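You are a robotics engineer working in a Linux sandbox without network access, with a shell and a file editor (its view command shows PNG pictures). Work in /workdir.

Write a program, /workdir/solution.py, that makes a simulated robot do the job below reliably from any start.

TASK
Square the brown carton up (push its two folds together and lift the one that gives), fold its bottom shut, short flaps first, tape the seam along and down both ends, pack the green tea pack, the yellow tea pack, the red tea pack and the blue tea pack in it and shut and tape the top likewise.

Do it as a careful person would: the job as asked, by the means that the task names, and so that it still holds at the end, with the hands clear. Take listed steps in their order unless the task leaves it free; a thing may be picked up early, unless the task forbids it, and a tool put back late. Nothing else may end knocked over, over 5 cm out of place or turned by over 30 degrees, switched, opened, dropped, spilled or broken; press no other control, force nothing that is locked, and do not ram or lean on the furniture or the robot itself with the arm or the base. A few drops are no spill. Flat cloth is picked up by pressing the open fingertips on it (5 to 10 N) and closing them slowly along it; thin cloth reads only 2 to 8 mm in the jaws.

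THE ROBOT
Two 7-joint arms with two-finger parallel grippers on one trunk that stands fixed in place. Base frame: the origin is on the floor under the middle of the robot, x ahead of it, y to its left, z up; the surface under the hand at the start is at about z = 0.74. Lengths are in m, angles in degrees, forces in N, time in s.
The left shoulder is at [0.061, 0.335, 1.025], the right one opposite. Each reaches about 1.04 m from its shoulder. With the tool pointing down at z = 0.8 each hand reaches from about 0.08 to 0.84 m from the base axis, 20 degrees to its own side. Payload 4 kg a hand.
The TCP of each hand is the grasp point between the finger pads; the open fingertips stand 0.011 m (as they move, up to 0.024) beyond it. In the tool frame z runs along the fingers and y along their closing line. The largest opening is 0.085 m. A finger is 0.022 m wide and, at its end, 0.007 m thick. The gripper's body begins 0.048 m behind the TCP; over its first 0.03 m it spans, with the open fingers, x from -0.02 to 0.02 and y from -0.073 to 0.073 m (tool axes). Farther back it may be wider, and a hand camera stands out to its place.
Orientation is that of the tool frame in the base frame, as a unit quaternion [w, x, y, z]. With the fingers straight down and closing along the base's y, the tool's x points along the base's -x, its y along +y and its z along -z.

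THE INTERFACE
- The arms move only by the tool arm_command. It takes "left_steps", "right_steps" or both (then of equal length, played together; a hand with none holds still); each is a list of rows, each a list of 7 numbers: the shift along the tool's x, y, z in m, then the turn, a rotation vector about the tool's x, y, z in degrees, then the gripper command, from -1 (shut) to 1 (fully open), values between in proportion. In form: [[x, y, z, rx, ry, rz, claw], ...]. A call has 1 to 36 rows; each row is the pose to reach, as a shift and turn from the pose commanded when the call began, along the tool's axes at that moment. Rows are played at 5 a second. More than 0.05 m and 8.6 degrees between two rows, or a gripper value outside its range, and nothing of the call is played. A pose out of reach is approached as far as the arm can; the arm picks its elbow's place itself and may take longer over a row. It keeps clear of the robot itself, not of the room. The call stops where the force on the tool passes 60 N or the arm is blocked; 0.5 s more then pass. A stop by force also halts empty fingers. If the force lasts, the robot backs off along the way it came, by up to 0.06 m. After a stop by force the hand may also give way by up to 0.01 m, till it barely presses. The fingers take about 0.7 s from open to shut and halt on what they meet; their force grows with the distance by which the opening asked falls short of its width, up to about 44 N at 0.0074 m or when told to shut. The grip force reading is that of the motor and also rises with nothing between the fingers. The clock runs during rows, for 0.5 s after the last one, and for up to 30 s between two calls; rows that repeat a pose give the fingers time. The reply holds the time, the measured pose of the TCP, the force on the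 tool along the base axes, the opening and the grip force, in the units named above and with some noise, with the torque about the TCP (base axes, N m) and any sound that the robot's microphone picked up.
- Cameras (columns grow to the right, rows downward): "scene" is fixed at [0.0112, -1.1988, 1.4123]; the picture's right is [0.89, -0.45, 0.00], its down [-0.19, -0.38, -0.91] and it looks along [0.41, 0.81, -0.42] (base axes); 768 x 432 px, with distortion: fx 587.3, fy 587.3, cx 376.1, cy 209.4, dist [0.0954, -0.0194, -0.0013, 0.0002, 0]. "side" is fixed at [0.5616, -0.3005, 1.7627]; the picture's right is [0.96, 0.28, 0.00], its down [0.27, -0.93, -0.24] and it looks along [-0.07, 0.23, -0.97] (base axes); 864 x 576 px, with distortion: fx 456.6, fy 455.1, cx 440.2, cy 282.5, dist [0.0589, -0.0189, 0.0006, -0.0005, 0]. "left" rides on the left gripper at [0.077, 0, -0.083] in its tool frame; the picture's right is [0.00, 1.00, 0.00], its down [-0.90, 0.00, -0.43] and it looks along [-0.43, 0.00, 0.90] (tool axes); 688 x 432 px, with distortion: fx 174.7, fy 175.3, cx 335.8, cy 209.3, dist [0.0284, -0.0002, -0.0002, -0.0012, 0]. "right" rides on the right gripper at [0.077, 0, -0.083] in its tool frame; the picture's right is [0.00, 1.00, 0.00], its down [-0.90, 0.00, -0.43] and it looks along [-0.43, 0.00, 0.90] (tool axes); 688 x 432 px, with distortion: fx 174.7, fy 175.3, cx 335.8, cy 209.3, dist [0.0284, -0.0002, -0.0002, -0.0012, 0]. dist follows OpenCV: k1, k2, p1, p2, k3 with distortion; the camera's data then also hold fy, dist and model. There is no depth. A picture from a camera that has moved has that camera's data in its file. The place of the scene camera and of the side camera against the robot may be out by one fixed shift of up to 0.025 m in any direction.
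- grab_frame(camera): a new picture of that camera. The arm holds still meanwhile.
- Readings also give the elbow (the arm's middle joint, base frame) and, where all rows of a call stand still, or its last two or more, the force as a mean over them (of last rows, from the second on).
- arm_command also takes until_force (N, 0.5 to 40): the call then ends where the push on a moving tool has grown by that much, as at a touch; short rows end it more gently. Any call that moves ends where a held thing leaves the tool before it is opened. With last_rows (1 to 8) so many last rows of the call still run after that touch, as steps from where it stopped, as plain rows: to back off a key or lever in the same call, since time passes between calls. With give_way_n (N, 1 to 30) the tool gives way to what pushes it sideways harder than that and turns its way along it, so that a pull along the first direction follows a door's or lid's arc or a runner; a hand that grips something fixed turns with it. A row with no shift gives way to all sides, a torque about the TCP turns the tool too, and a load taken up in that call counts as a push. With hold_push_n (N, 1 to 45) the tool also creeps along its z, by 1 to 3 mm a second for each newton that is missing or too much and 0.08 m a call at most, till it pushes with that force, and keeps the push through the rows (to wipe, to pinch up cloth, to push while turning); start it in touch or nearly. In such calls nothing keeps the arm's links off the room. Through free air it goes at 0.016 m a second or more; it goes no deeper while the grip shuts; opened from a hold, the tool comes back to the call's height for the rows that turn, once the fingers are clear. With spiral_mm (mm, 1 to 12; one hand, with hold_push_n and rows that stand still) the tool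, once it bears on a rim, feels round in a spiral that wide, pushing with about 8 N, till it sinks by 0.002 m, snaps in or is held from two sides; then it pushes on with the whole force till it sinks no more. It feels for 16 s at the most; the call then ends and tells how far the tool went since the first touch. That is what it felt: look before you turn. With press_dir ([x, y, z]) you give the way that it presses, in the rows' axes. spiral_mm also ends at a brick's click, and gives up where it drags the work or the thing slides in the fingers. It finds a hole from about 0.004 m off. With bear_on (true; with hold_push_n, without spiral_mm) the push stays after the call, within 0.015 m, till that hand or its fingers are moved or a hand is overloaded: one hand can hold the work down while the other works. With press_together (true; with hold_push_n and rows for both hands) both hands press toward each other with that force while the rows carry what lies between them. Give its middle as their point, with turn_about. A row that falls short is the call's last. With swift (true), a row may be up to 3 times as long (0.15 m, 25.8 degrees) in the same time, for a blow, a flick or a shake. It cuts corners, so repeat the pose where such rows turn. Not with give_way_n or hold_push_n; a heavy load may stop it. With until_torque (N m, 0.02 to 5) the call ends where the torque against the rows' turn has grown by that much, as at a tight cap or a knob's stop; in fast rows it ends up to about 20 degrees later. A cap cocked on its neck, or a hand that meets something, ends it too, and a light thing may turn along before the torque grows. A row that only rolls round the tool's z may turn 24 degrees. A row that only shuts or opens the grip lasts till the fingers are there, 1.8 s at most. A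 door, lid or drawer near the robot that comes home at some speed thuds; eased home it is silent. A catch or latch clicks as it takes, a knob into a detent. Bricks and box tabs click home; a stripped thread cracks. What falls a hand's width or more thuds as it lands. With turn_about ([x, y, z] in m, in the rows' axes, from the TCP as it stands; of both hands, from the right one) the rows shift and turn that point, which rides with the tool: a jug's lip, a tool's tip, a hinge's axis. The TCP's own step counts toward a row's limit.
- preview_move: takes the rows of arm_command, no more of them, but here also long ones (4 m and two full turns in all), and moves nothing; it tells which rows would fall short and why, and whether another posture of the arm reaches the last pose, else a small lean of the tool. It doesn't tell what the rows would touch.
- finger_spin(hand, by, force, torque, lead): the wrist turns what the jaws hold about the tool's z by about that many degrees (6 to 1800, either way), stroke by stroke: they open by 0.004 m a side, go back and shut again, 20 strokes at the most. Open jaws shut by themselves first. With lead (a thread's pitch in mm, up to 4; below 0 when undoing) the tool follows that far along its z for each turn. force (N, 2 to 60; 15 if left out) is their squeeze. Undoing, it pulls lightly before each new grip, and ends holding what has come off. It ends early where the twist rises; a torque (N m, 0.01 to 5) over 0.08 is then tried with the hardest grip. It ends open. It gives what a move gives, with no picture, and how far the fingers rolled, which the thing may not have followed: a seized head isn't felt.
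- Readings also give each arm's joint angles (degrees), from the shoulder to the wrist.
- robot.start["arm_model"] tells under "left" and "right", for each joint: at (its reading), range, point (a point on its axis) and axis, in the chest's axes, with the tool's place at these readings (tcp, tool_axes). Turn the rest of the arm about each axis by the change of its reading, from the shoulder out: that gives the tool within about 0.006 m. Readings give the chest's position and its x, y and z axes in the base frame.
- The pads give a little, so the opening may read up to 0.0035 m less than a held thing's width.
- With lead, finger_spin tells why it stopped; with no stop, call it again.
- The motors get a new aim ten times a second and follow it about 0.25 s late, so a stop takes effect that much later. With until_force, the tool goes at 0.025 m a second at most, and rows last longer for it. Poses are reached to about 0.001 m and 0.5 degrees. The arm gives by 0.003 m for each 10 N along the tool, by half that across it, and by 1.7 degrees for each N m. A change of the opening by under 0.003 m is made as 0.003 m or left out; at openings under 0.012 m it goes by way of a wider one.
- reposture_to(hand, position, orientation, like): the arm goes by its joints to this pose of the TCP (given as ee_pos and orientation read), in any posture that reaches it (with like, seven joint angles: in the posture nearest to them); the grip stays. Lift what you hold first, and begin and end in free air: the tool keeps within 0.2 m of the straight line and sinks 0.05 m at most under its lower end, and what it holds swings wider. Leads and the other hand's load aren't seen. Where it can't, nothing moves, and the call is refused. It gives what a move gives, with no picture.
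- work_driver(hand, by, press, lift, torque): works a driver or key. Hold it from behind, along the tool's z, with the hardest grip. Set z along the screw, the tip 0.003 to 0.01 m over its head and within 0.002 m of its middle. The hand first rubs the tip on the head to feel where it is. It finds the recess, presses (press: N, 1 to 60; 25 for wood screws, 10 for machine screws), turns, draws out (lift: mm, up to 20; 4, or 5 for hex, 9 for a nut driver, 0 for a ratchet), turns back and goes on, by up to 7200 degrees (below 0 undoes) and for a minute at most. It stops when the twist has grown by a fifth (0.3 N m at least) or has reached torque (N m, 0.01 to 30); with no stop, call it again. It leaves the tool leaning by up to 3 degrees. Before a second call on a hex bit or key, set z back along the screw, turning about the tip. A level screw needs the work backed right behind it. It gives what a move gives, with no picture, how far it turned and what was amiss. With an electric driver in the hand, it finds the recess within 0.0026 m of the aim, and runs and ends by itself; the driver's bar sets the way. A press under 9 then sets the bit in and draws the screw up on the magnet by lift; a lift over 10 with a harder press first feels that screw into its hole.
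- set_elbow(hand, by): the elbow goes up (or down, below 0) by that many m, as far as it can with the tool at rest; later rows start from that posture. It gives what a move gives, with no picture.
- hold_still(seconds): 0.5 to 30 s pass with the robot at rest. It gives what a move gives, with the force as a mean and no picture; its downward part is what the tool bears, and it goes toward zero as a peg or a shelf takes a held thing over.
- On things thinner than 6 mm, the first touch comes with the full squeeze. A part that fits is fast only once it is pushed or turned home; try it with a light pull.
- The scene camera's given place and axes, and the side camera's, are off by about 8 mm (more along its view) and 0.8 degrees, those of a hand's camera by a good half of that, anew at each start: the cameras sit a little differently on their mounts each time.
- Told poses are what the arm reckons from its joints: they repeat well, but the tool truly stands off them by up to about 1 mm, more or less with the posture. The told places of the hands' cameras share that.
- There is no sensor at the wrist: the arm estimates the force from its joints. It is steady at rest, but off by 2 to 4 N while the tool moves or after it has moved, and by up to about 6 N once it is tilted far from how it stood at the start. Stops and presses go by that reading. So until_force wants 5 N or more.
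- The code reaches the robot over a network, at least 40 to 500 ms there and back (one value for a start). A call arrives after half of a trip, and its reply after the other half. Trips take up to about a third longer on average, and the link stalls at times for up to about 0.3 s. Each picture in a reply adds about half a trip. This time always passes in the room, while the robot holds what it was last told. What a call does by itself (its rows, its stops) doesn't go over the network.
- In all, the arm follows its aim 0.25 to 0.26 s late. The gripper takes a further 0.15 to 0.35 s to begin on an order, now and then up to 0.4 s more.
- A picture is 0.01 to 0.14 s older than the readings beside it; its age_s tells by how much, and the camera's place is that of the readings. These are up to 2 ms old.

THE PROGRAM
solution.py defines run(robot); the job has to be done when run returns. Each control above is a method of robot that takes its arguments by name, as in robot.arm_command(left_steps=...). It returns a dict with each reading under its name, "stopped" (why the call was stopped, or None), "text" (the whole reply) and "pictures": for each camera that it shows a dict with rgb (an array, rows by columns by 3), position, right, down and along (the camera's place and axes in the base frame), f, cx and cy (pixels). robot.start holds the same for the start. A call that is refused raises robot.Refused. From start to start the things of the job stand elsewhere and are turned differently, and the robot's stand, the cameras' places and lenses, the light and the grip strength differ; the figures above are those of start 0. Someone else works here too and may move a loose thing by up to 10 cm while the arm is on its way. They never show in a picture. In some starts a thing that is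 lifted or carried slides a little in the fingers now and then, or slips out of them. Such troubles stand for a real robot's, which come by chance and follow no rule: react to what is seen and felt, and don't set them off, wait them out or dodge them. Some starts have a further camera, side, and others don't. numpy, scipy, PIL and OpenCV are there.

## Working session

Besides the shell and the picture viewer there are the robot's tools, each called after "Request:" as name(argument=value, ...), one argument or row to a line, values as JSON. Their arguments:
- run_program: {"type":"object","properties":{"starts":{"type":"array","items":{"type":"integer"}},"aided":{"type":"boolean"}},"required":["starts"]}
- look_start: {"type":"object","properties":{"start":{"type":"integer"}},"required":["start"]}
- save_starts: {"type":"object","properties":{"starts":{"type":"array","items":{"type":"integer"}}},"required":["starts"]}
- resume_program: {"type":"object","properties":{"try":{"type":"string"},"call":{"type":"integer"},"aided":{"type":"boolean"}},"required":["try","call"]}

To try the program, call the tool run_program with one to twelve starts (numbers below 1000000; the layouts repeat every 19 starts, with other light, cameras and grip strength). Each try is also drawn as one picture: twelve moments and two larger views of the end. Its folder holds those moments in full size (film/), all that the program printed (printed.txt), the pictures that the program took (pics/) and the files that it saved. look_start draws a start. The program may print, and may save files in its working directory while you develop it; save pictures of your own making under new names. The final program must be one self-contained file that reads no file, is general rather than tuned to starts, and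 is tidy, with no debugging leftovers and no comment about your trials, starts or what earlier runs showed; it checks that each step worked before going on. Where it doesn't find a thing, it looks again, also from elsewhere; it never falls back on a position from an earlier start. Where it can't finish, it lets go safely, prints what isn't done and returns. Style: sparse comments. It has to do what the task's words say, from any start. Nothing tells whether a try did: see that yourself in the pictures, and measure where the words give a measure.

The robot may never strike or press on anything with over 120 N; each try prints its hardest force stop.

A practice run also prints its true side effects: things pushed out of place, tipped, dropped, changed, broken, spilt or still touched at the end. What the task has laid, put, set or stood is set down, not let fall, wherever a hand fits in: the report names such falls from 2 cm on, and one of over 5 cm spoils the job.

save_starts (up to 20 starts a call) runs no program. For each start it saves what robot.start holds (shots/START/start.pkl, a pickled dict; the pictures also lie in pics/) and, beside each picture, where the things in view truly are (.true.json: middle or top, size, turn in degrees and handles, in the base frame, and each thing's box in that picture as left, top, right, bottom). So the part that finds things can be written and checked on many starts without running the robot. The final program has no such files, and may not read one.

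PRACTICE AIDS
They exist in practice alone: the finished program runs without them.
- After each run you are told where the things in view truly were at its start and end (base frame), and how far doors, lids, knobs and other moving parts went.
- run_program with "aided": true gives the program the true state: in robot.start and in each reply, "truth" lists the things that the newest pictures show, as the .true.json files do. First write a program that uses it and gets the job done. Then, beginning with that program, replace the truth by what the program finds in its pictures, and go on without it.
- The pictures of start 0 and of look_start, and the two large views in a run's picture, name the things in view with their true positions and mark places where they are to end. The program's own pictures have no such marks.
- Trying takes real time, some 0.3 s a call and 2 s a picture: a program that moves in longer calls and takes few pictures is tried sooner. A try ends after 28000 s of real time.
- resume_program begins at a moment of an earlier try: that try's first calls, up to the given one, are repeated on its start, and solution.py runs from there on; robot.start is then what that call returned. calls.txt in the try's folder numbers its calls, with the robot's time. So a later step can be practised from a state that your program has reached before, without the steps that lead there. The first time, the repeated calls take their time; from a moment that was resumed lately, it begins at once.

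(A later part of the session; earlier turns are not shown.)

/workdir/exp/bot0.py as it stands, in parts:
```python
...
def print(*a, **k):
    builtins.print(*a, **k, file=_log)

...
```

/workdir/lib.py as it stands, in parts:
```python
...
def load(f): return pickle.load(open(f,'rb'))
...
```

```bash
cd /workdir; tail -130 runs/074_start140/calls.txt | awk '{printf "%s %s %s; ",$1,$2,substr($4,1,4)}' | cut -c1-900; echo; ls runs/074_start142/pics/*png | tail -24 | xargs -n1 basename | tr '\n' ' '; python3 -c "
import cv2,glob,numpy as np
f=sorted(glob.glob('runs/074_start140/film/*'))
a=cv2.resize(cv2.imread(f[-1]),(640,400))
p=sorted(glob.glob('runs/074_start142/pics/*_right.png'))
import json
q=[x for x in p if abs(json.load(open(x[:-3]+'json'))['position'][1]+0.2)<0.2][-16:]
print([x[-13:] for x in q])
t=[cv2.resize(cv2.imread(x)[110:330,225:445],(200,200)) for x in q[4:10]]
cv2.imwrite('tmp/a.png',np.hstack([a,np.vstack([np.hstack(t[:3]),np.hstack(t[3:])])]))"
```

```text
427 906.3 arm_; 428 907.9 arm_; 429 908.8 arm_; 430 909.6 arm_; 431 911.2 arm_; 432 914.8 arm_; 433 916.1 arm_; 434 918.1 arm_; 435 918.9 arm_; 436 920.0 arm_; 437 921.6 arm_; 438 924.2 arm_; 439 926.2 arm_; 440 940.1 repo; 441 941.8 arm_; 442 943.4 arm_; 443 944.2 arm_; 444 946.2 arm_; 445 947.8 arm_; 446 951.5 arm_; 447 952.6 arm_; 448 955.1 arm_; 449 956.0 arm_; 450 957.0 arm_; 451 958.7 arm_; 452 962.5 arm_; 453 963.8 arm_; 454 965.4 arm_; 455 966.2 arm_; 456 967.4 arm_; 457 969.0 arm_; 458 972.8 arm_; 459 974.6 arm_; 460 976.5 arm_; 461 977.3 arm_; 462 978.5 arm_; 463 980.1 arm_; 464 983.9 arm_; 465 985.1 arm_; 466 986.7 arm_; 467 987.5 arm_; 468 989.4 arm_; 469 991.1 arm_; 470 995.0 arm_; 471 997.0 arm_; 472 999.1 arm_; 473 1000.0 arm_; 474 1000.9 arm_; 475 1002.5 arm_; 476 1006.2 arm_; 477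 1007.6 arm_; 478 1010.0 arm_; 479 1010.8 arm_; 480 1011.8 arm_; 481 1013.5 arm_; 482 1017.4 

282_right.png 287_right.png 295_right.png 303_right.png 308_left.png 317_left.png 327_right.png 336_right.png 343_right.png 348_left.png 349_right.png 369_left.png 370_right.png 379_left.png 380_right.png 386_right.png 393_right.png 396_right.png 403_right.png 418_right.png 427_right.png 430_right.png 439_left.png 440_right.png ['213_right.png', '253_right.png', '260_right.png', '274_right.png', '282_right.png', '295_right.png', '303_right.png', '336_right.png', '343_right.png', '349_right.png', '370_right.png', '380_right.png', '396_right.png', '403_right.png', '418_right.png', '440_right.png']
```

View /workdir/tmp/a.png

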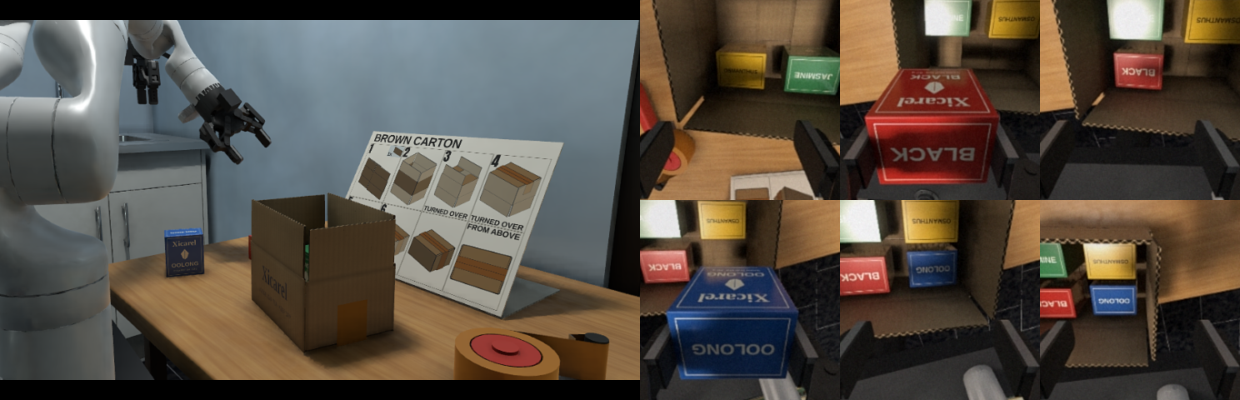

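```bash
cd /workdir && ./mk && grep grab runs/074_start140/calls.txt | tail -3; sed -n '405,427p' runs/074_start140/calls.txt | tr '\n' ';'
```

```text
410 847.7 s grab_frame
415 867.8 s grab_frame
416 868.0 s grab_frame
405 839.4 s reposture_to;406 844.8 s reposture_to;407 846.2 s arm_command;408 847.4 s hold_still;409 847.5 s grab_frame;410 847.7 s grab_frame;411 849.3 s arm_command;412 863.2 s reposture_to;413 866.4 s arm_command;414 867.7 s hold_still;415 867.8 s grab_frame;416 868.0 s grab_frame;417 879.5 s arm_command;418 881.3 s arm_command;419 888.3 s reposture_to;420 894.8 s reposture_to;421 896.3 s arm_command;422 898.2 s arm_command;423 899.0 s arm_command;424 899.9 s arm_command;425 901.4 s arm_command;426 905.0 s arm_command;427 906.3 s arm_command;
```

Request:
run_program(
  starts=[140],
  aided=true,
)

```text
start 140: the program ran to its end; ended at 1018 s after 487 calls; force stops 0; side effects: none; picture: runs/075_start140/film.png
truly, at the start (base frame, m): brown carton middle [0.39, -0.14, 0.742], turned -86.0 degrees; tea pack middle [0.436, 0.027, 0.78], turned 42.0 degrees; brown carton inside top [0.346, -0.143, 0.813], turned -86.0 degrees; tea pack middle [0.563, 0.136, 0.78], turned 78.0 degrees; tea pack middle [0.562, 0.031, 0.78], turned -90.0 degrees; tea pack middle [0.331, 0.082, 0.78], turned 162.0 degrees; brown carton back top flap middle [0.487, -0.272, 0.751], turned to 0.0 degrees (shut 90.0, open 0.0); brown carton back wall middle [0.401, -0.279, 0.751], turned to 178.0 degrees (shut 90.0, open 0.0); brown carton right top flap middle [0.486, -0.303, 0.744], turned to -0.0 degrees (shut 90.0, open 0.0); brown carton right wall middle [0.404, -0.309, 0.744], turned to 2.0 degrees (shut 90.0, open 0.0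); brown carton back bottom flap middle [0.315, -0.286, 0.751], turned to 0.0 degrees (shut 90.0, open 0.0); brown carton front top flap middle [0.477, -0.133, 0.742], turned to 0.0 degrees (shut 90.0, open 0.0); brown carton right bottom flap middle [0.322, -0.315, 0.744], turned to -0.0 degrees (shut 90.0, open 0.0); brown carton left top flap middle [0.47, -0.103, 0.748], turned to 0.0 degrees (shut 90.0, open 0.0); carton leaflet middle [0.734, -0.183, 0.873], turned -86.0 degrees; brown carton left wall middle [0.388, -0.11, 0.748], turned to 2.0 degrees (shut 90.0, open 0.0)
truly, at the end (base frame, m): brown carton middle [0.451, -0.263, 0.792], turned -151.0 degrees; tea pack middle [0.478, -0.203, 0.787], turned 30.0 degrees; brown carton inside top [0.416, -0.2, 0.748], turned -151.0 degrees; tea pack middle [0.388, -0.251, 0.787], turned -151.0 degrees; tea pack middle [0.445, -0.145, 0.787], turned -152.0 degrees; tea pack middle [0.359, -0.194, 0.787], turned 30.0 degrees; brown carton left top flap middle [0.474, -0.168, 0.839], turned to 90.0 degrees (shut 90.0, open 0.0); brown carton right top flap middle [0.358, -0.232, 0.839], turned to 90.0 degrees (shut 90.0, open 0.0); brown carton back top flap middle [0.398, -0.169, 0.843], turned to 90.3 degrees (shut 90.0, open 0.0); brown carton front top flap middle [0.433, -0.232, 0.843], turned to 90.3 degrees (shut 90.0, open 0.0); brown carton right wall middle [0.327, -0.25, 0.792], turned to 89.9 degrees (shut 90.0, open 0.0); brown carton left wall middle [0.505, -0.151, 0.792], turned to 89.9 degrees (shut 90.0, open 0.0); brown carton back wall middle [0.381, -0.138, 0.792], turned to 90.1 degrees (shut 90.0, open 0.0); brown carton left bottom flap middle [0.474, -0.168, 0.745], turned to 89.7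 degrees (shut 90.0, open 0.0); brown carton back bottom flap middle [0.398, -0.169, 0.742], turned to 90.0 degrees (shut 90.0, open 0.0); brown carton front bottom flap middle [0.433, -0.232, 0.742], turned to 90.0 degrees (shut 90.0, open 0.0)
truly, parts that move: brown carton back top flap turns from 90 (shut) to 0 (open) degrees: 0 at the start, -0.5 to 90.3 on the way, 90.3 at the end; brown carton back wall turns from 90 (shut) to 0 (open) degrees: 178 at the start, 45 to 178 on the way, 90.1 at the end; brown carton right top flap turns from 90 (shut) to 0 (open) degrees: -0 at the start, -3.5 to 90.4 on the way, 90 at the end; brown carton right wall turns from 90 (shut) to 0 (open) degrees: 2 at the start, 2 to 135 on the way, 89.9 at the end; brown carton back bottom flap turns from 90 (shut) to 0 (open) degrees: 0 at the start, 0 to 90.3 on the way, 90 at the end; brown carton front top flap turns from 90 (shut) to 0 (open) degrees: 0 at the start, -1.3 to 90.3 on the way, 90.3 at the end; brown carton right bottom flap turns from 90 (shut) to 0 (open) degrees: -0 at the start, -0 to 90 on the way, 89.7 at the end; brown carton left top flap turns from 90 (shut) to 0 (open) degrees: 0 at the start, -3.4 to 90 on the way, 90 at the end
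stow: the yellow tea pack slipped out of the fingers
stow: the red tea pack slipped out of the fingers
```

```bash
cd /workdir && ./sm 75 && ls runs/075_start140 | head -30 && cat mk
```

```text
runs/075_start140 surv clea open squa roll fold leng tape cros roll roll stow stow stow stow stow stow stow stow stow fold leng tape | repost 20 cpu 99
   min score box 0.25 pack 0.35 gun 0.50 heldgun 0.47 heldpack 0.43 stowed 0.31 sweep 0.31 ################ ################
   17 ~ room 0.22 end 0.24 foot 0.64 packs -0.014 gun [ 0.432 -0.522] 9 g 0.44,0.03 y 0.56,0.14 r 0.56,0.03 b 0.33,0.08
   200 ~ BUMP ('gun', 0.451, -0.532, 0.769, 8)
   212 ~ box 0.25 0.434 -0.228 y-99.0 w90.0 f[0 0 0 0]  err -0.4 3.8 y-0.9 w-0.1
   234 234 [490] bring:15 L:e35,42,1 F1,1,0 g48.3 s0 >heard: thud >stopped in row 16 (left hand): the held thing left the tool; the commanded pose is now the measured one
   235 !! stow the yellow tea pack slipped out of the fingers
   253 ~ MOVED gun [ 0.4319 -0.5219] [ 0.4297 -0.5449]
   253 ~ FOUND yellow [0.491 0.006 0.78 ] [0. 0. 1.]  err 1.0mm 0.0
   267 ~ box 0.26 0.433 -0.227 y-98.8 w90.0 f[0 0 0 0]  err -1.2 3.1 y-0.7 w-0.1
   289 289 [611] stow:15 R:e58,77,1 F0,0,-3 g66.4 s0 >heard: thud >stopped in row 14 (right hand): the held thing left the tool; the commanded pose is now the measured one
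   290 !! stow the red tea pack slipped out of the fingers
   322 ~ FOUND red [0.525 0.007 0.766] [0. 1. 0.]  err 1.7mm -0.0
   487 END []
calls.txt
film
film.png
log.txt
pics
printed.txt
solution.py
state000.pkl
state020.pkl
state040.pkl
state050.pkl
state063.pkl
state073.pkl
state090.pkl
state101.pkl
state168.pkl
state179.pkl
state192.pkl
state201.pkl
state221.pkl
state240.pkl
state256.pkl
state276.pkl
state295.pkl
state325.pkl
state345.pkl
state367.pkl
state387.pkl
state406.pkl
state417.pkl
#!/usr/bin/env python3
"""./mk [last=N] [until=expr] [troubles=N] [run=44_start9 call=N] [probe=file]   or   ./mk final"""
import sys,glob,base64,pickle,py_compile,os
os.chdir('/workdir')
parts='base kin arms box cam shapes fit eyes room see bench folder taper packer job'.split()
src=''.join(open(f'src/{p}.py').read() for p in parts)
if sys.argv[1:]!=['final']:
    dev={k:(v if k in('run','until','probe') else eval(v)) for k,v in (a.split('=',1) for a in sys.argv[1:])}
    if 'run' in dev:
        d=glob.glob(f"runs/0*{dev['run']}")[0]
        dev['state']=base64.b64encode(open(f"{d}/state{dev['call']:03d}.pkl",'rb').read()).decode(); print('resume',d,'call',dev['call'])
    if dev.get('probe'): src+=open(f"dev/{dev['probe']}.py").read()
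    src+=open('dev/wrap.py').read()+f'\nDEV = {dev!r}\n'
open('solution.py','w').write(src); py_compile.compile('solution.py',doraise=True)
```

```bash
cd /workdir && cat src/packer.py src/bench.py
```

```text
SLOTS = ((-1, 1), (1, 1), (-1, -1), (1, -1))
CARRY = TABLE + 0.28


def pack_grip(back, closing):
    """A tool pose in the pack's frame, with the hand toward `back` and the fingers closing along an axis."""
    depth = (vec(*PACK) / 2 / (np.abs(back) + 1e-9)).min() - 0.006
    return pose(depth * back, aim(-back, np.cross(back, closing)))


def pack_grips(T):
    """Grips from above on a pack with that pose."""
    for closing in (X, -X, Y, -Y, Z, -Z):
        if abs(T[2, :3] @ closing) < 0.5:
            top = unit(T[2, :3] - closing * (T[2, :3] @ closing))
            for lean, askew in itertools.product(range(-45, 46, 15), (0, 12, -12)):
                yield pack_grip(turn(closing, lean) @ top, closing) @ pose(rot=turn(X, askew))


def squared(grip):
    """The grip once the pack has turned to lie flat on the pads."""
    closing = np.round(grip[:3, 1])
    return pose(grip[:3, 3], aim(np.cross(grip[:3, 0], closing), grip[:3, 0]))


def rest_for(grip):
    """How a pack in that grip is best set down: upright if the hand can lean so far."""
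    back = -grip[:3, 2] * (1, 1, 1.1)
    k = np.abs(back).argmax()
    return aim(np.sign(back[k]) * np.eye(3)[k], np.round(grip[:3, 1])).T


def width(grip):
    return PACK[np.abs(grip[:3, 1]).argmax()]


def corner(T):
    return tuple(np.sign(T[:2, 3]))


class Packer(Bench):
    """The steps with the tea packs. The poses of those that are stowed are kept in the carton's frame."""

    grip = sighting = None

    def inside(self, T):
        return self.box.sealed and (np.abs((inv(self.box.middle()) @ T)[:2, 3]) < HALF).all()

    def look_inside(self):
        self.park(L)
        views = []
        for end, row in ((-1, 1), (1, 1), (1, -1), (-1, -1)):
            over = self.box.middle() @ pose((0.06 * end, 0.035 * row + 0.05, 0), leaning(Y, 15))
            self.arms.begin({R: [raised(over, TABLE + 0.22)]}, {R: OPEN})
            views += self.eyes.look(R)
        return views

    def seek_pack(self, colour):
        """Looks from several sides for a pack that is gone, on the table and in the carton."""
        def on_table(shift):
            views = self.look_around(shift=shift)
            self.match_box(views)
            self.follow_things(views)
            return views, sweep_pack(views, colour, RESTS, self.things())

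        def in_carton():
            views = self.look_inside()
            self.match_box(views)
            return views, sweep_inside(views, colour, self.box, self.things())

        looks = [functools.partial(on_table, shift) for shift in (0, 0.08)]
        if self.box.sealed and not self.box.lying:
            looks.insert(0 if self.inside(self.arms.at(R)) else 1, in_carton)
        found = []
        for look in looks:
            views, first = look()
            T, score = first if first[1] < 0.05 else or_tilted(views, colour, first, self.things())
            if score > PACK_SEEN and self.inside(T) == (look == in_carton) and self.room.inland(*T[:2, 3]) > -0.01:
                found.append((T, score))
                if score > 1.5 * PACK_SEEN:
                    break
        if not found:
            raise Trouble(f"the {colour} tea pack is not to be seen")
        self.packs[colour] = best_of(found)[0]

    def find_pack(self, h, colour):
        views, others, before = self.eyes.look(h), self.things(colour), self.packs.pop(colour)
        T, score = fit_pack(views, colour, before, 0.015, 15, others)
        if score < 1.3 * PACK_SEEN or off(before, T) > (0.03 if score > 2 * PACK_SEEN else 0.012):
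            raise Trouble(f"the {colour} tea pack is not where it was")
        self.sighting = views[0], T
        return T

    @contextlib.contextmanager
    def carrying(self, h, colour, options, costs=None):
        """Takes the pack by the easiest of some pairs of grip and goal; at a trouble it is put back."""
        arms = self.arms
        ends = [(self.packs[colour] @ grip, goal @ squared(grip)) for grip, goal in options]
        ways = [[A, arms.above(h, A, CARRY), arms.above(h, B, CARRY), B] for A, B in ends]
        best = self.easiest(h, ways, costs)
        grip, goal = options[best]
        self.park(L if h == R else R)
        self.hover({h: ways[best]}, {h: min(OPEN, width(grip) + 0.015)})
        self.descend(h, ways[best][0] @ pose(-0.06 * Z), colour)
        F = self.find_pack(h, colour)
        self.descend(h, F @ grip @ pose(-0.03 * Z), colour)
        self.descend(h, F @ grip, colour, gently=True)
        self.clasp(h, width(grip))
        if not self.holds(h):
            raise Trouble(f"the fingers missed the {colour} tea pack")
        self.grip = squared(grip)
        try:
            yield goal
        except Trouble:
            if self.holds(h):
                arms.move({h: arms.above(h, arms.aim[h], CARRY)})
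                arms.begin({h: [arms.above(h, F @ self.grip, CARRY), F @ self.grip]})
                self.set_down(h, colour, F)
                self.packs[colour] = F
            raise

    def clasp(self, h, size):
        """Grips no harder than needed, since a pack is easily crushed. The jaws make no small steps."""
        for short in (0.0035, 0.005, 0.0065):
            self.arms.grip({h: size + 0.002})
            self.arms.grip({h: size - short})
            if self.arms.squeeze(h) > 7:
                break

    def holds(self, h):
        return self.arms.squeeze(h) > 2 or self.arms.gap(h) > self.arms.opening[h] + 0.0016

    def check_hold(self, h, colour):
        if not self.holds(h):
            raise Trouble(f"the {colour} tea pack slipped out of the fingers")

    def measure_pack(self, h, colour):
        """Looks how far the pack has slid in the fingers since they took it."""
        views, tool = self.eyes.look(h), self.arms.at(h)
        self.check_hold(h, colour)
        T, _ = track_pack(colour, *self.sighting, views[0], tool @ inv(self.grip), tool)
        if off(self.grip, inv(T) @ tool) > 0.006:
            self.grip = inv(T) @ tool
        return views

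    def set_down(self, h, colour, goal):
        arms, T = self.arms, goal @ self.grip
        arms.move({h: [arms.above(h, T, arms.aim[h][2, 3]), shifted(T, 0.014 * Z)]}, 0.12)
        self.check_hold(h, colour)
        arms.move({h: shifted(T, -0.003 * Z)}, 0.015, until_force=6)
        arms.grip({h: arms.gap(h) + 0.013})
        arms.move({h: T @ pose(-0.045 * Z)}, 0.08)

    def free_spot(self, colour, least):
        """A place that both hands reach, with room around it and its y over `least`."""
        shoulder, others = self.room.shoulder, self.things(colour) + self.room.leaflet()

        def merit(p):
            room = clearance(np.array([(*p, TABLE + z, 0) for z in (0.005, 0.05)]), others)
            return (3 * min(room, self.room.inland(*p) + 0.02, 0.085) - max(0, math.dist(p, shoulder[:2]) - 0.64)
                    - 0.02 * math.dist(p, (0.42, self.box.y)))
        return max(itertools.product(np.arange(0.3, 0.66, 0.015), np.arange(least, 0.3, 0.015)), key=merit)

    def bring(self, h, colour, least=-0.18):
        """Sets the pack down in a free spot, upright if it can."""
        def cost(grip):
            T = F @ grip
            return (self.lack(T, colour, width(grip) + 0.015) + 5 * (1 + T[2, 2]) + 6 * abs(T[2, 1])
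                    + 6 * (abs(rest_for(grip)[2, 2]) < 0.5) + 10 * (width(grip) > 0.075))

        arms, F = self.arms, self.packs[colour]
        spot, grips = self.free_spot(colour, max(least, self.box.y + 0.15)), list(pack_grips(F))
        grip = grips[self.easiest(h, [[F @ grip] for grip in grips], [cost(grip) for grip in grips])]
        goals = [resting(*spot, yaw, rest_for(grip)) for yaw in (0, 180, 45, -135, -45, 135, 90, -90)]
        costs = [self.lack(G @ squared(grip), colour) + 3 * (not self.top_grips(G, colour)) for G in goals]
        height = TABLE + 0.2 if F[1, 3] > self.box.y + 0.15 else CARRY
        with self.carrying(h, colour, [(grip, G) for G in goals], costs) as goal:
            arms.move({h: arms.above(h, arms.aim[h], height)})
            arms.begin({h: [arms.above(h, goal @ self.grip, height), goal @ self.grip]})
            self.measure_pack(h, colour)
            self.set_down(h, colour, goal)
        self.packs[colour] = goal
        self.rise(h)

    def top_grips(self, T, colour):
        """The grips by which a pack that stands so can go into the carton."""
        grips = [pack_grip(np.sign(T[2, 2]) * Z, closing) for closing in (X, -X) if abs(T[2, 2]) > 0.98]
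        return [grip for grip in grips if self.lack(T @ grip, colour) < 5]

    def free_slots(self):
        return [slot for slot in SLOTS if slot not in map(corner, self.stowed.values())]

    def release_pose(self):
        """Where the hand lets go of the next pack, tilted so that it clears the end flap."""
        end, row = self.free_slots()[0]
        taken = max((row * T[1, 3] + extent(T)[1] for T in self.stowed.values() if end * T[0, 3] > 0), default=-1)
        spot = 0.0425 * end, row * np.clip((taken + WIDE / 2) / 2, 0.0315, 0.04), PACK[2] / 2 + 0.005 + 2 * CARD - LID
        return self.box.middle() @ pose(spot, turn(Y, -9 * end)) @ pack_grip(Z, -row * X)

    def drag(self, colour, goal):
        """Slides the pack with two fingertips on its top, while the left hand holds the carton by a flap."""
        def cost(T):
            return self.lack(T, colour, 0.03) + 1000 * max(0, 0.01 - clearance(hand_balls(T, 0.03), left_hand))

        arms, F = self.arms, self.packs.pop(colour)
        pinches = [self.box.middle() @ flap_frame(0, -28) @ pose(0.066 * Z, aim(-Z, side)) for side in (Y, -Y)]
        pinches = [[T @ pose(-0.05 * Z), T] for T in pinches]
        pinch = pinches[self.easiest(L, pinches)]
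        left_hand = [(block(0.09, 0.1, 0.3), pinch[1] @ pose(-0.18 * Z))]
        top = F[:3, 3] + extent(F)[2] * Z
        touches = [tool_at(top + aside * way, leaning(way, lean), (-0.011 * bool(lean), 0, tip(0.03)))
                   for way in (turn(Z, yaw) @ X for yaw in range(0, 360, 15))
                   for lean in (0, 10, 20) for aside in (0, 0.012, -0.012)]
        ways = [[T, goal @ inv(F) @ T] for T in touches]
        way = ways[self.easiest(R, ways, [cost(A) + 0.4 * cost(B) for A, B in ways])]
        self.hover({L: pinch, R: way}, {L: OPEN, R: 0.03})
        arms.move({L: pinch}, 0.1)
        arms.grip({L: 0})
        self.descend(R, shifted(way[0], 0.008 * Z), colour)
        arms.move({R: [shifted(T, -0.003 * Z) for T in way] + [shifted(way[1], 0.01 * Z)]}, 0.03, 20)
        arms.grip({L: OPEN})
        arms.move({L: pinch[0]}, 0.1)
        self.rise()

    def settle(self, colour):
        """Counts a pack in the carton as stowed, or else moves it so that the others and the flaps have room."""
        T = inv(self.box.middle()) @ self.packs[colour]
        low = T[2, 3] + extent(T)[2] < HINGE[0] - CARD / 2
        flat = np.abs(T[2, :3]).max() > 0.98
        aside = corner(T) in self.free_slots() and (np.abs(T[:2, 3]) - extent(T)[:2] > (0, -0.011)).all()
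        if low and (aside or len(self.stowed) == len(COLOURS) - 1):
            self.stowed[colour] = T
            del self.packs[colour]
        elif low and flat:
            slot = max(self.free_slots(), key=lambda s: s @ T[:2, 3])
            rot = turn(Z, -wrap(bearing(T[:, np.abs(T[2, :3]).argmin()]), 90)) @ T[:3, :3]
            spot = slot * np.minimum(HALF - CARD - extent(rot)[:2], (0.052, 0.036))
            self.drag(colour, self.box.middle() @ pose((*spot, T[2, 3]), rot))
        else:
            self.bring(R, colour)

    def stow(self):
        arms = self.arms
        colour = next(c for c in COLOURS if c not in self.stowed)
        if colour not in self.packs:
            return self.seek_pack(colour)
        F = self.packs[colour]
        if self.inside(F):
            return self.settle(colour)
        if math.dist(F[:2, 3], self.room.shoulder[:2]) > 0.68:
            return self.bring(L, colour)
        if not self.top_grips(F, colour):
            return self.bring(R, colour)
        with self.carrying(R, colour, [(grip, self.release_pose() @ inv(grip)) for grip in self.top_grips(F, colour)]):
            before, grip = self.box.middle(), self.grip
            arms.move({R: arms.above(R, arms.aim[R], CARRY)})
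            arms.begin({R: [raised(self.release_pose(), CARRY), self.release_pose()]})
            views = self.measure_pack(R, colour)
            if off(grip, self.grip) > 0.025:
                raise Trouble(f"the {colour} tea pack slid in the fingers")
            if not self.match_box(views, held=pack_solids(None, arms.at(R) @ inv(self.grip))):
                raise Trouble("the carton was not where it had been left")
            if off(before, self.box.middle()) < 0.008:
                self.box = placed(self.box, blend(before, self.box.middle(), 0.5) @ inv(self.box.middle()))
            goal = self.release_pose() @ inv(grip)
            self.set_down(R, colour, goal)
        self.rise(R)
        goal = resting(*goal[:2, 3], self.box.yaw, floor=TABLE + 2 * CARD)
        off_the_wall = shifted(goal, -0.014 * self.free_slots()[0][1] * self.box.middle()[:3, 1])
        views, guesses = self.eyes.look(R), ((goal, 0.011, 10), (off_the_wall, 0.025, 25))
        T, score = best_of(fit_pack(views, colour, *guess, self.things()) for guess in guesses)
        if score < 1.3 * PACK_SEEN or apart(T, goal)[0] > 0.015:
            raise Trouble(f"the {colour} tea pack is not in its place in the carton")
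        self.packs[colour] = T
        self.settle(colour)


BOX_SEEN, PACK_SEEN, GUN_SEEN = 0.16, 0.16, 0.23
OUTLOOKS = ((0.47, 0.18, 0.35, 0, 0, 0), (0.45, 0.22, 0.3, 80, 0.1, 0.6), (0.48, 0.3, 0.35, 170, 0.45, 0),
            (0.44, 0.22, 0.3, 225, 0, 0), (0.48, 0.14, 0.3, 160, 0.4, 0.2))


class Bench:
    """What is known of the things on the table, and the looks and moves that all steps share."""

    def __init__(self, robot):
        self.arms = Arms(robot)
        self.eyes = Eyes(robot, self.arms)
        self.box = self.earlier = Box(0.48, -0.2, -90)
        self.gun = self.room = None
        self.packs, self.stowed = {}, {}

    def named(self, *but):
        packs = self.packs | {colour: self.box.middle() @ T for colour, T in self.stowed.items()}
        solids = {colour: pack_solids(colour, T) for colour, T in packs.items()}
        solids["gun"] = [] if self.gun is None else gun_solids(self.gun)
        solids["carton"] = [] if "carton" in but else box_solids(self.box)
        return {name: some for name, some in solids.items() if name not in but}

    def things(self, *but):
        return [solid for some in self.named(*but).values() for solid in some]

    def packing(self):
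        return self.box.sealed and len(self.stowed) < len(COLOURS)

    def look_around(self, outlooks=OUTLOOKS[:3], shift=0.0):
        views = []
        for x, y, z, spin, ahead, inward in outlooks:
            self.arms.begin({h: [pose((x, shift - 0.15 - s * y, max(TABLE + z, self.high() + 0.03)),
                                      aim((ahead, s * inward, -1), turn(Z, -s * spin) @ -X))] for h, s in SIDES},
                            {L: OPEN, R: OPEN})
            views += self.eyes.look()
        return views

    def expect(self, **changes):
        """Notes what a step should have made of the carton; the next look tells whether it did."""
        self.earlier, self.box = self.box, self.box.but(**changes)

    def match_box(self, views, reach=0.125, spin=15, held=()):
        others = [*self.things("carton"), *held]
        box, score = sweep_box(views, self.box, reach, spin, others)
        variants = [self.earlier]
        if box.lying and not box.sealed:
            variants += [self.box.sheared(wall) for wall in (2, 12, 24, 38, 54, 70, 86)]
        elif not box.lying and not box.taped and not self.packing():
            variants += [self.box.but(flaps=flaps) for flaps in (UNFOLDED, (45, 45, 0, 0), FOLDED, SHUT)]
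        rivals = [fit_box(views, variant, 0.04, spin, others) for variant in variants if variant != self.box]
        box, _ = best_of([(box, 1.1 * score)] + rivals)
        box, score = fit_box(views, box, 0.005, 2, others) if self.packing() else fit_shape(views, box, others)
        if score > BOX_SEEN:
            self.box = self.earlier = box
        return score > BOX_SEEN

    def follow_things(self, views):
        """Notes where a pack or the gun has gone, if the views show its place empty."""
        def shown(solids, name):
            match = Match(views, solids, self.things(name))
            return match.score(slack=1)[0] if match.count > 30 else math.nan

        for colour, T in self.packs.items():
            if shown(pack_solids(colour, T), colour) < 0.1:
                found, score = sweep_pack(views, colour, RESTS, self.things(colour))
                if score and shown(pack_solids(colour, found), colour) > 0.33:
                    self.packs[colour] = found
        if self.gun is not None and shown(gun_solids(self.gun), "gun") < 0.15:
            found, _ = fit_gun(views, self.gun, 0.11, 25, self.things("gun"))
            if shown(gun_solids(found), "gun") > 0.36:
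                self.gun = found

    def find_box(self):
        views = self.eyes.look()
        if self.match_box(views):
            return self.follow_things(views)
        for shift in (0, -0.08):
            if self.match_box(self.look_around(shift=shift), 0.28, 60):
                raise Trouble("the carton was not where it had been left")
        raise Trouble("the carton is not to be seen")

    def high(self):
        """A height at which the hands pass over the carton."""
        return max(TABLE + 0.2, self.box.middle()[2, 3] + (0.14 if self.box.lying else 0.18))

    def framed(self, h, way):
        """The way with a pose over its start and one over its end."""
        return [self.arms.above(h, way[0], self.high()), *way, self.arms.above(h, way[-1], self.high())]

    def hover(self, ways, gaps=None):
        self.arms.begin({h: self.framed(h, w) for h, w in ways.items()}, gaps)

    def rise(self, *hands):
        self.arms.move({h: self.arms.above(h, self.arms.aim[h], self.high()) for h in hands or (L, R)}, slack=0.05)

    def approach(self, plan, gaps):
        """Hovers over the ways that `plan` gives for the carton, till a look finds it still there."""
        step = self.next_step()
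        for _ in range(4):
            before = self.box
            self.hover(plan(), gaps)
            self.find_box()
            if self.next_step() != step:
                raise Trouble("things are not as the last step should have left them")
            if off(before.middle(), self.box.middle()) < 0.035:
                return plan()
        raise Trouble("the carton does not stay in one place")

    def lack(self, T, name, gap=OPEN):
        """By how many mm the hand lacks room at that pose by the thing named, and just before it."""
        balls = np.vstack([hand_balls(at, gap) for at in (T, T @ pose(-0.04 * Z), shifted(T, 0.06 * Z))])
        return 1000 * max(0, 0.003 - clearance(balls, self.things(name) + self.room.leaflet()))

    def descend(self, h, T, name, gently=False):
        """Goes down to that pose, by touch if there is little room."""
        if not gently and self.lack(T, name, self.arms.gap(h)) < 6:
            self.arms.move({h: T})
        elif self.arms.move({h: T}, until_force=10):
            raise Trouble("the hand has no room")

    def easiest(self, h, ways, costs=None):
        """The number of the first way that the arm follows with ease and at no cost, else of the best."""
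        best, number = -math.inf, 0
        for cost, i in sorted(zip(costs or [0] * len(ways), itertools.count()))[:90]:
            if 12 - cost > best:
                merit = min(12, self.arms.posture(h, self.framed(h, ways[i]))[0])
                merit += 3 * min(0, merit - 3) - cost
                if merit > best:
                    best, number = merit, i
        return number

    def park(self, h):
        y = self.room.packs + 0.5 if h == L else self.box.y - 0.2
        self.arms.begin({h: [pose((0.4, y, TABLE + 0.33), aim(-Z, X))]})
```

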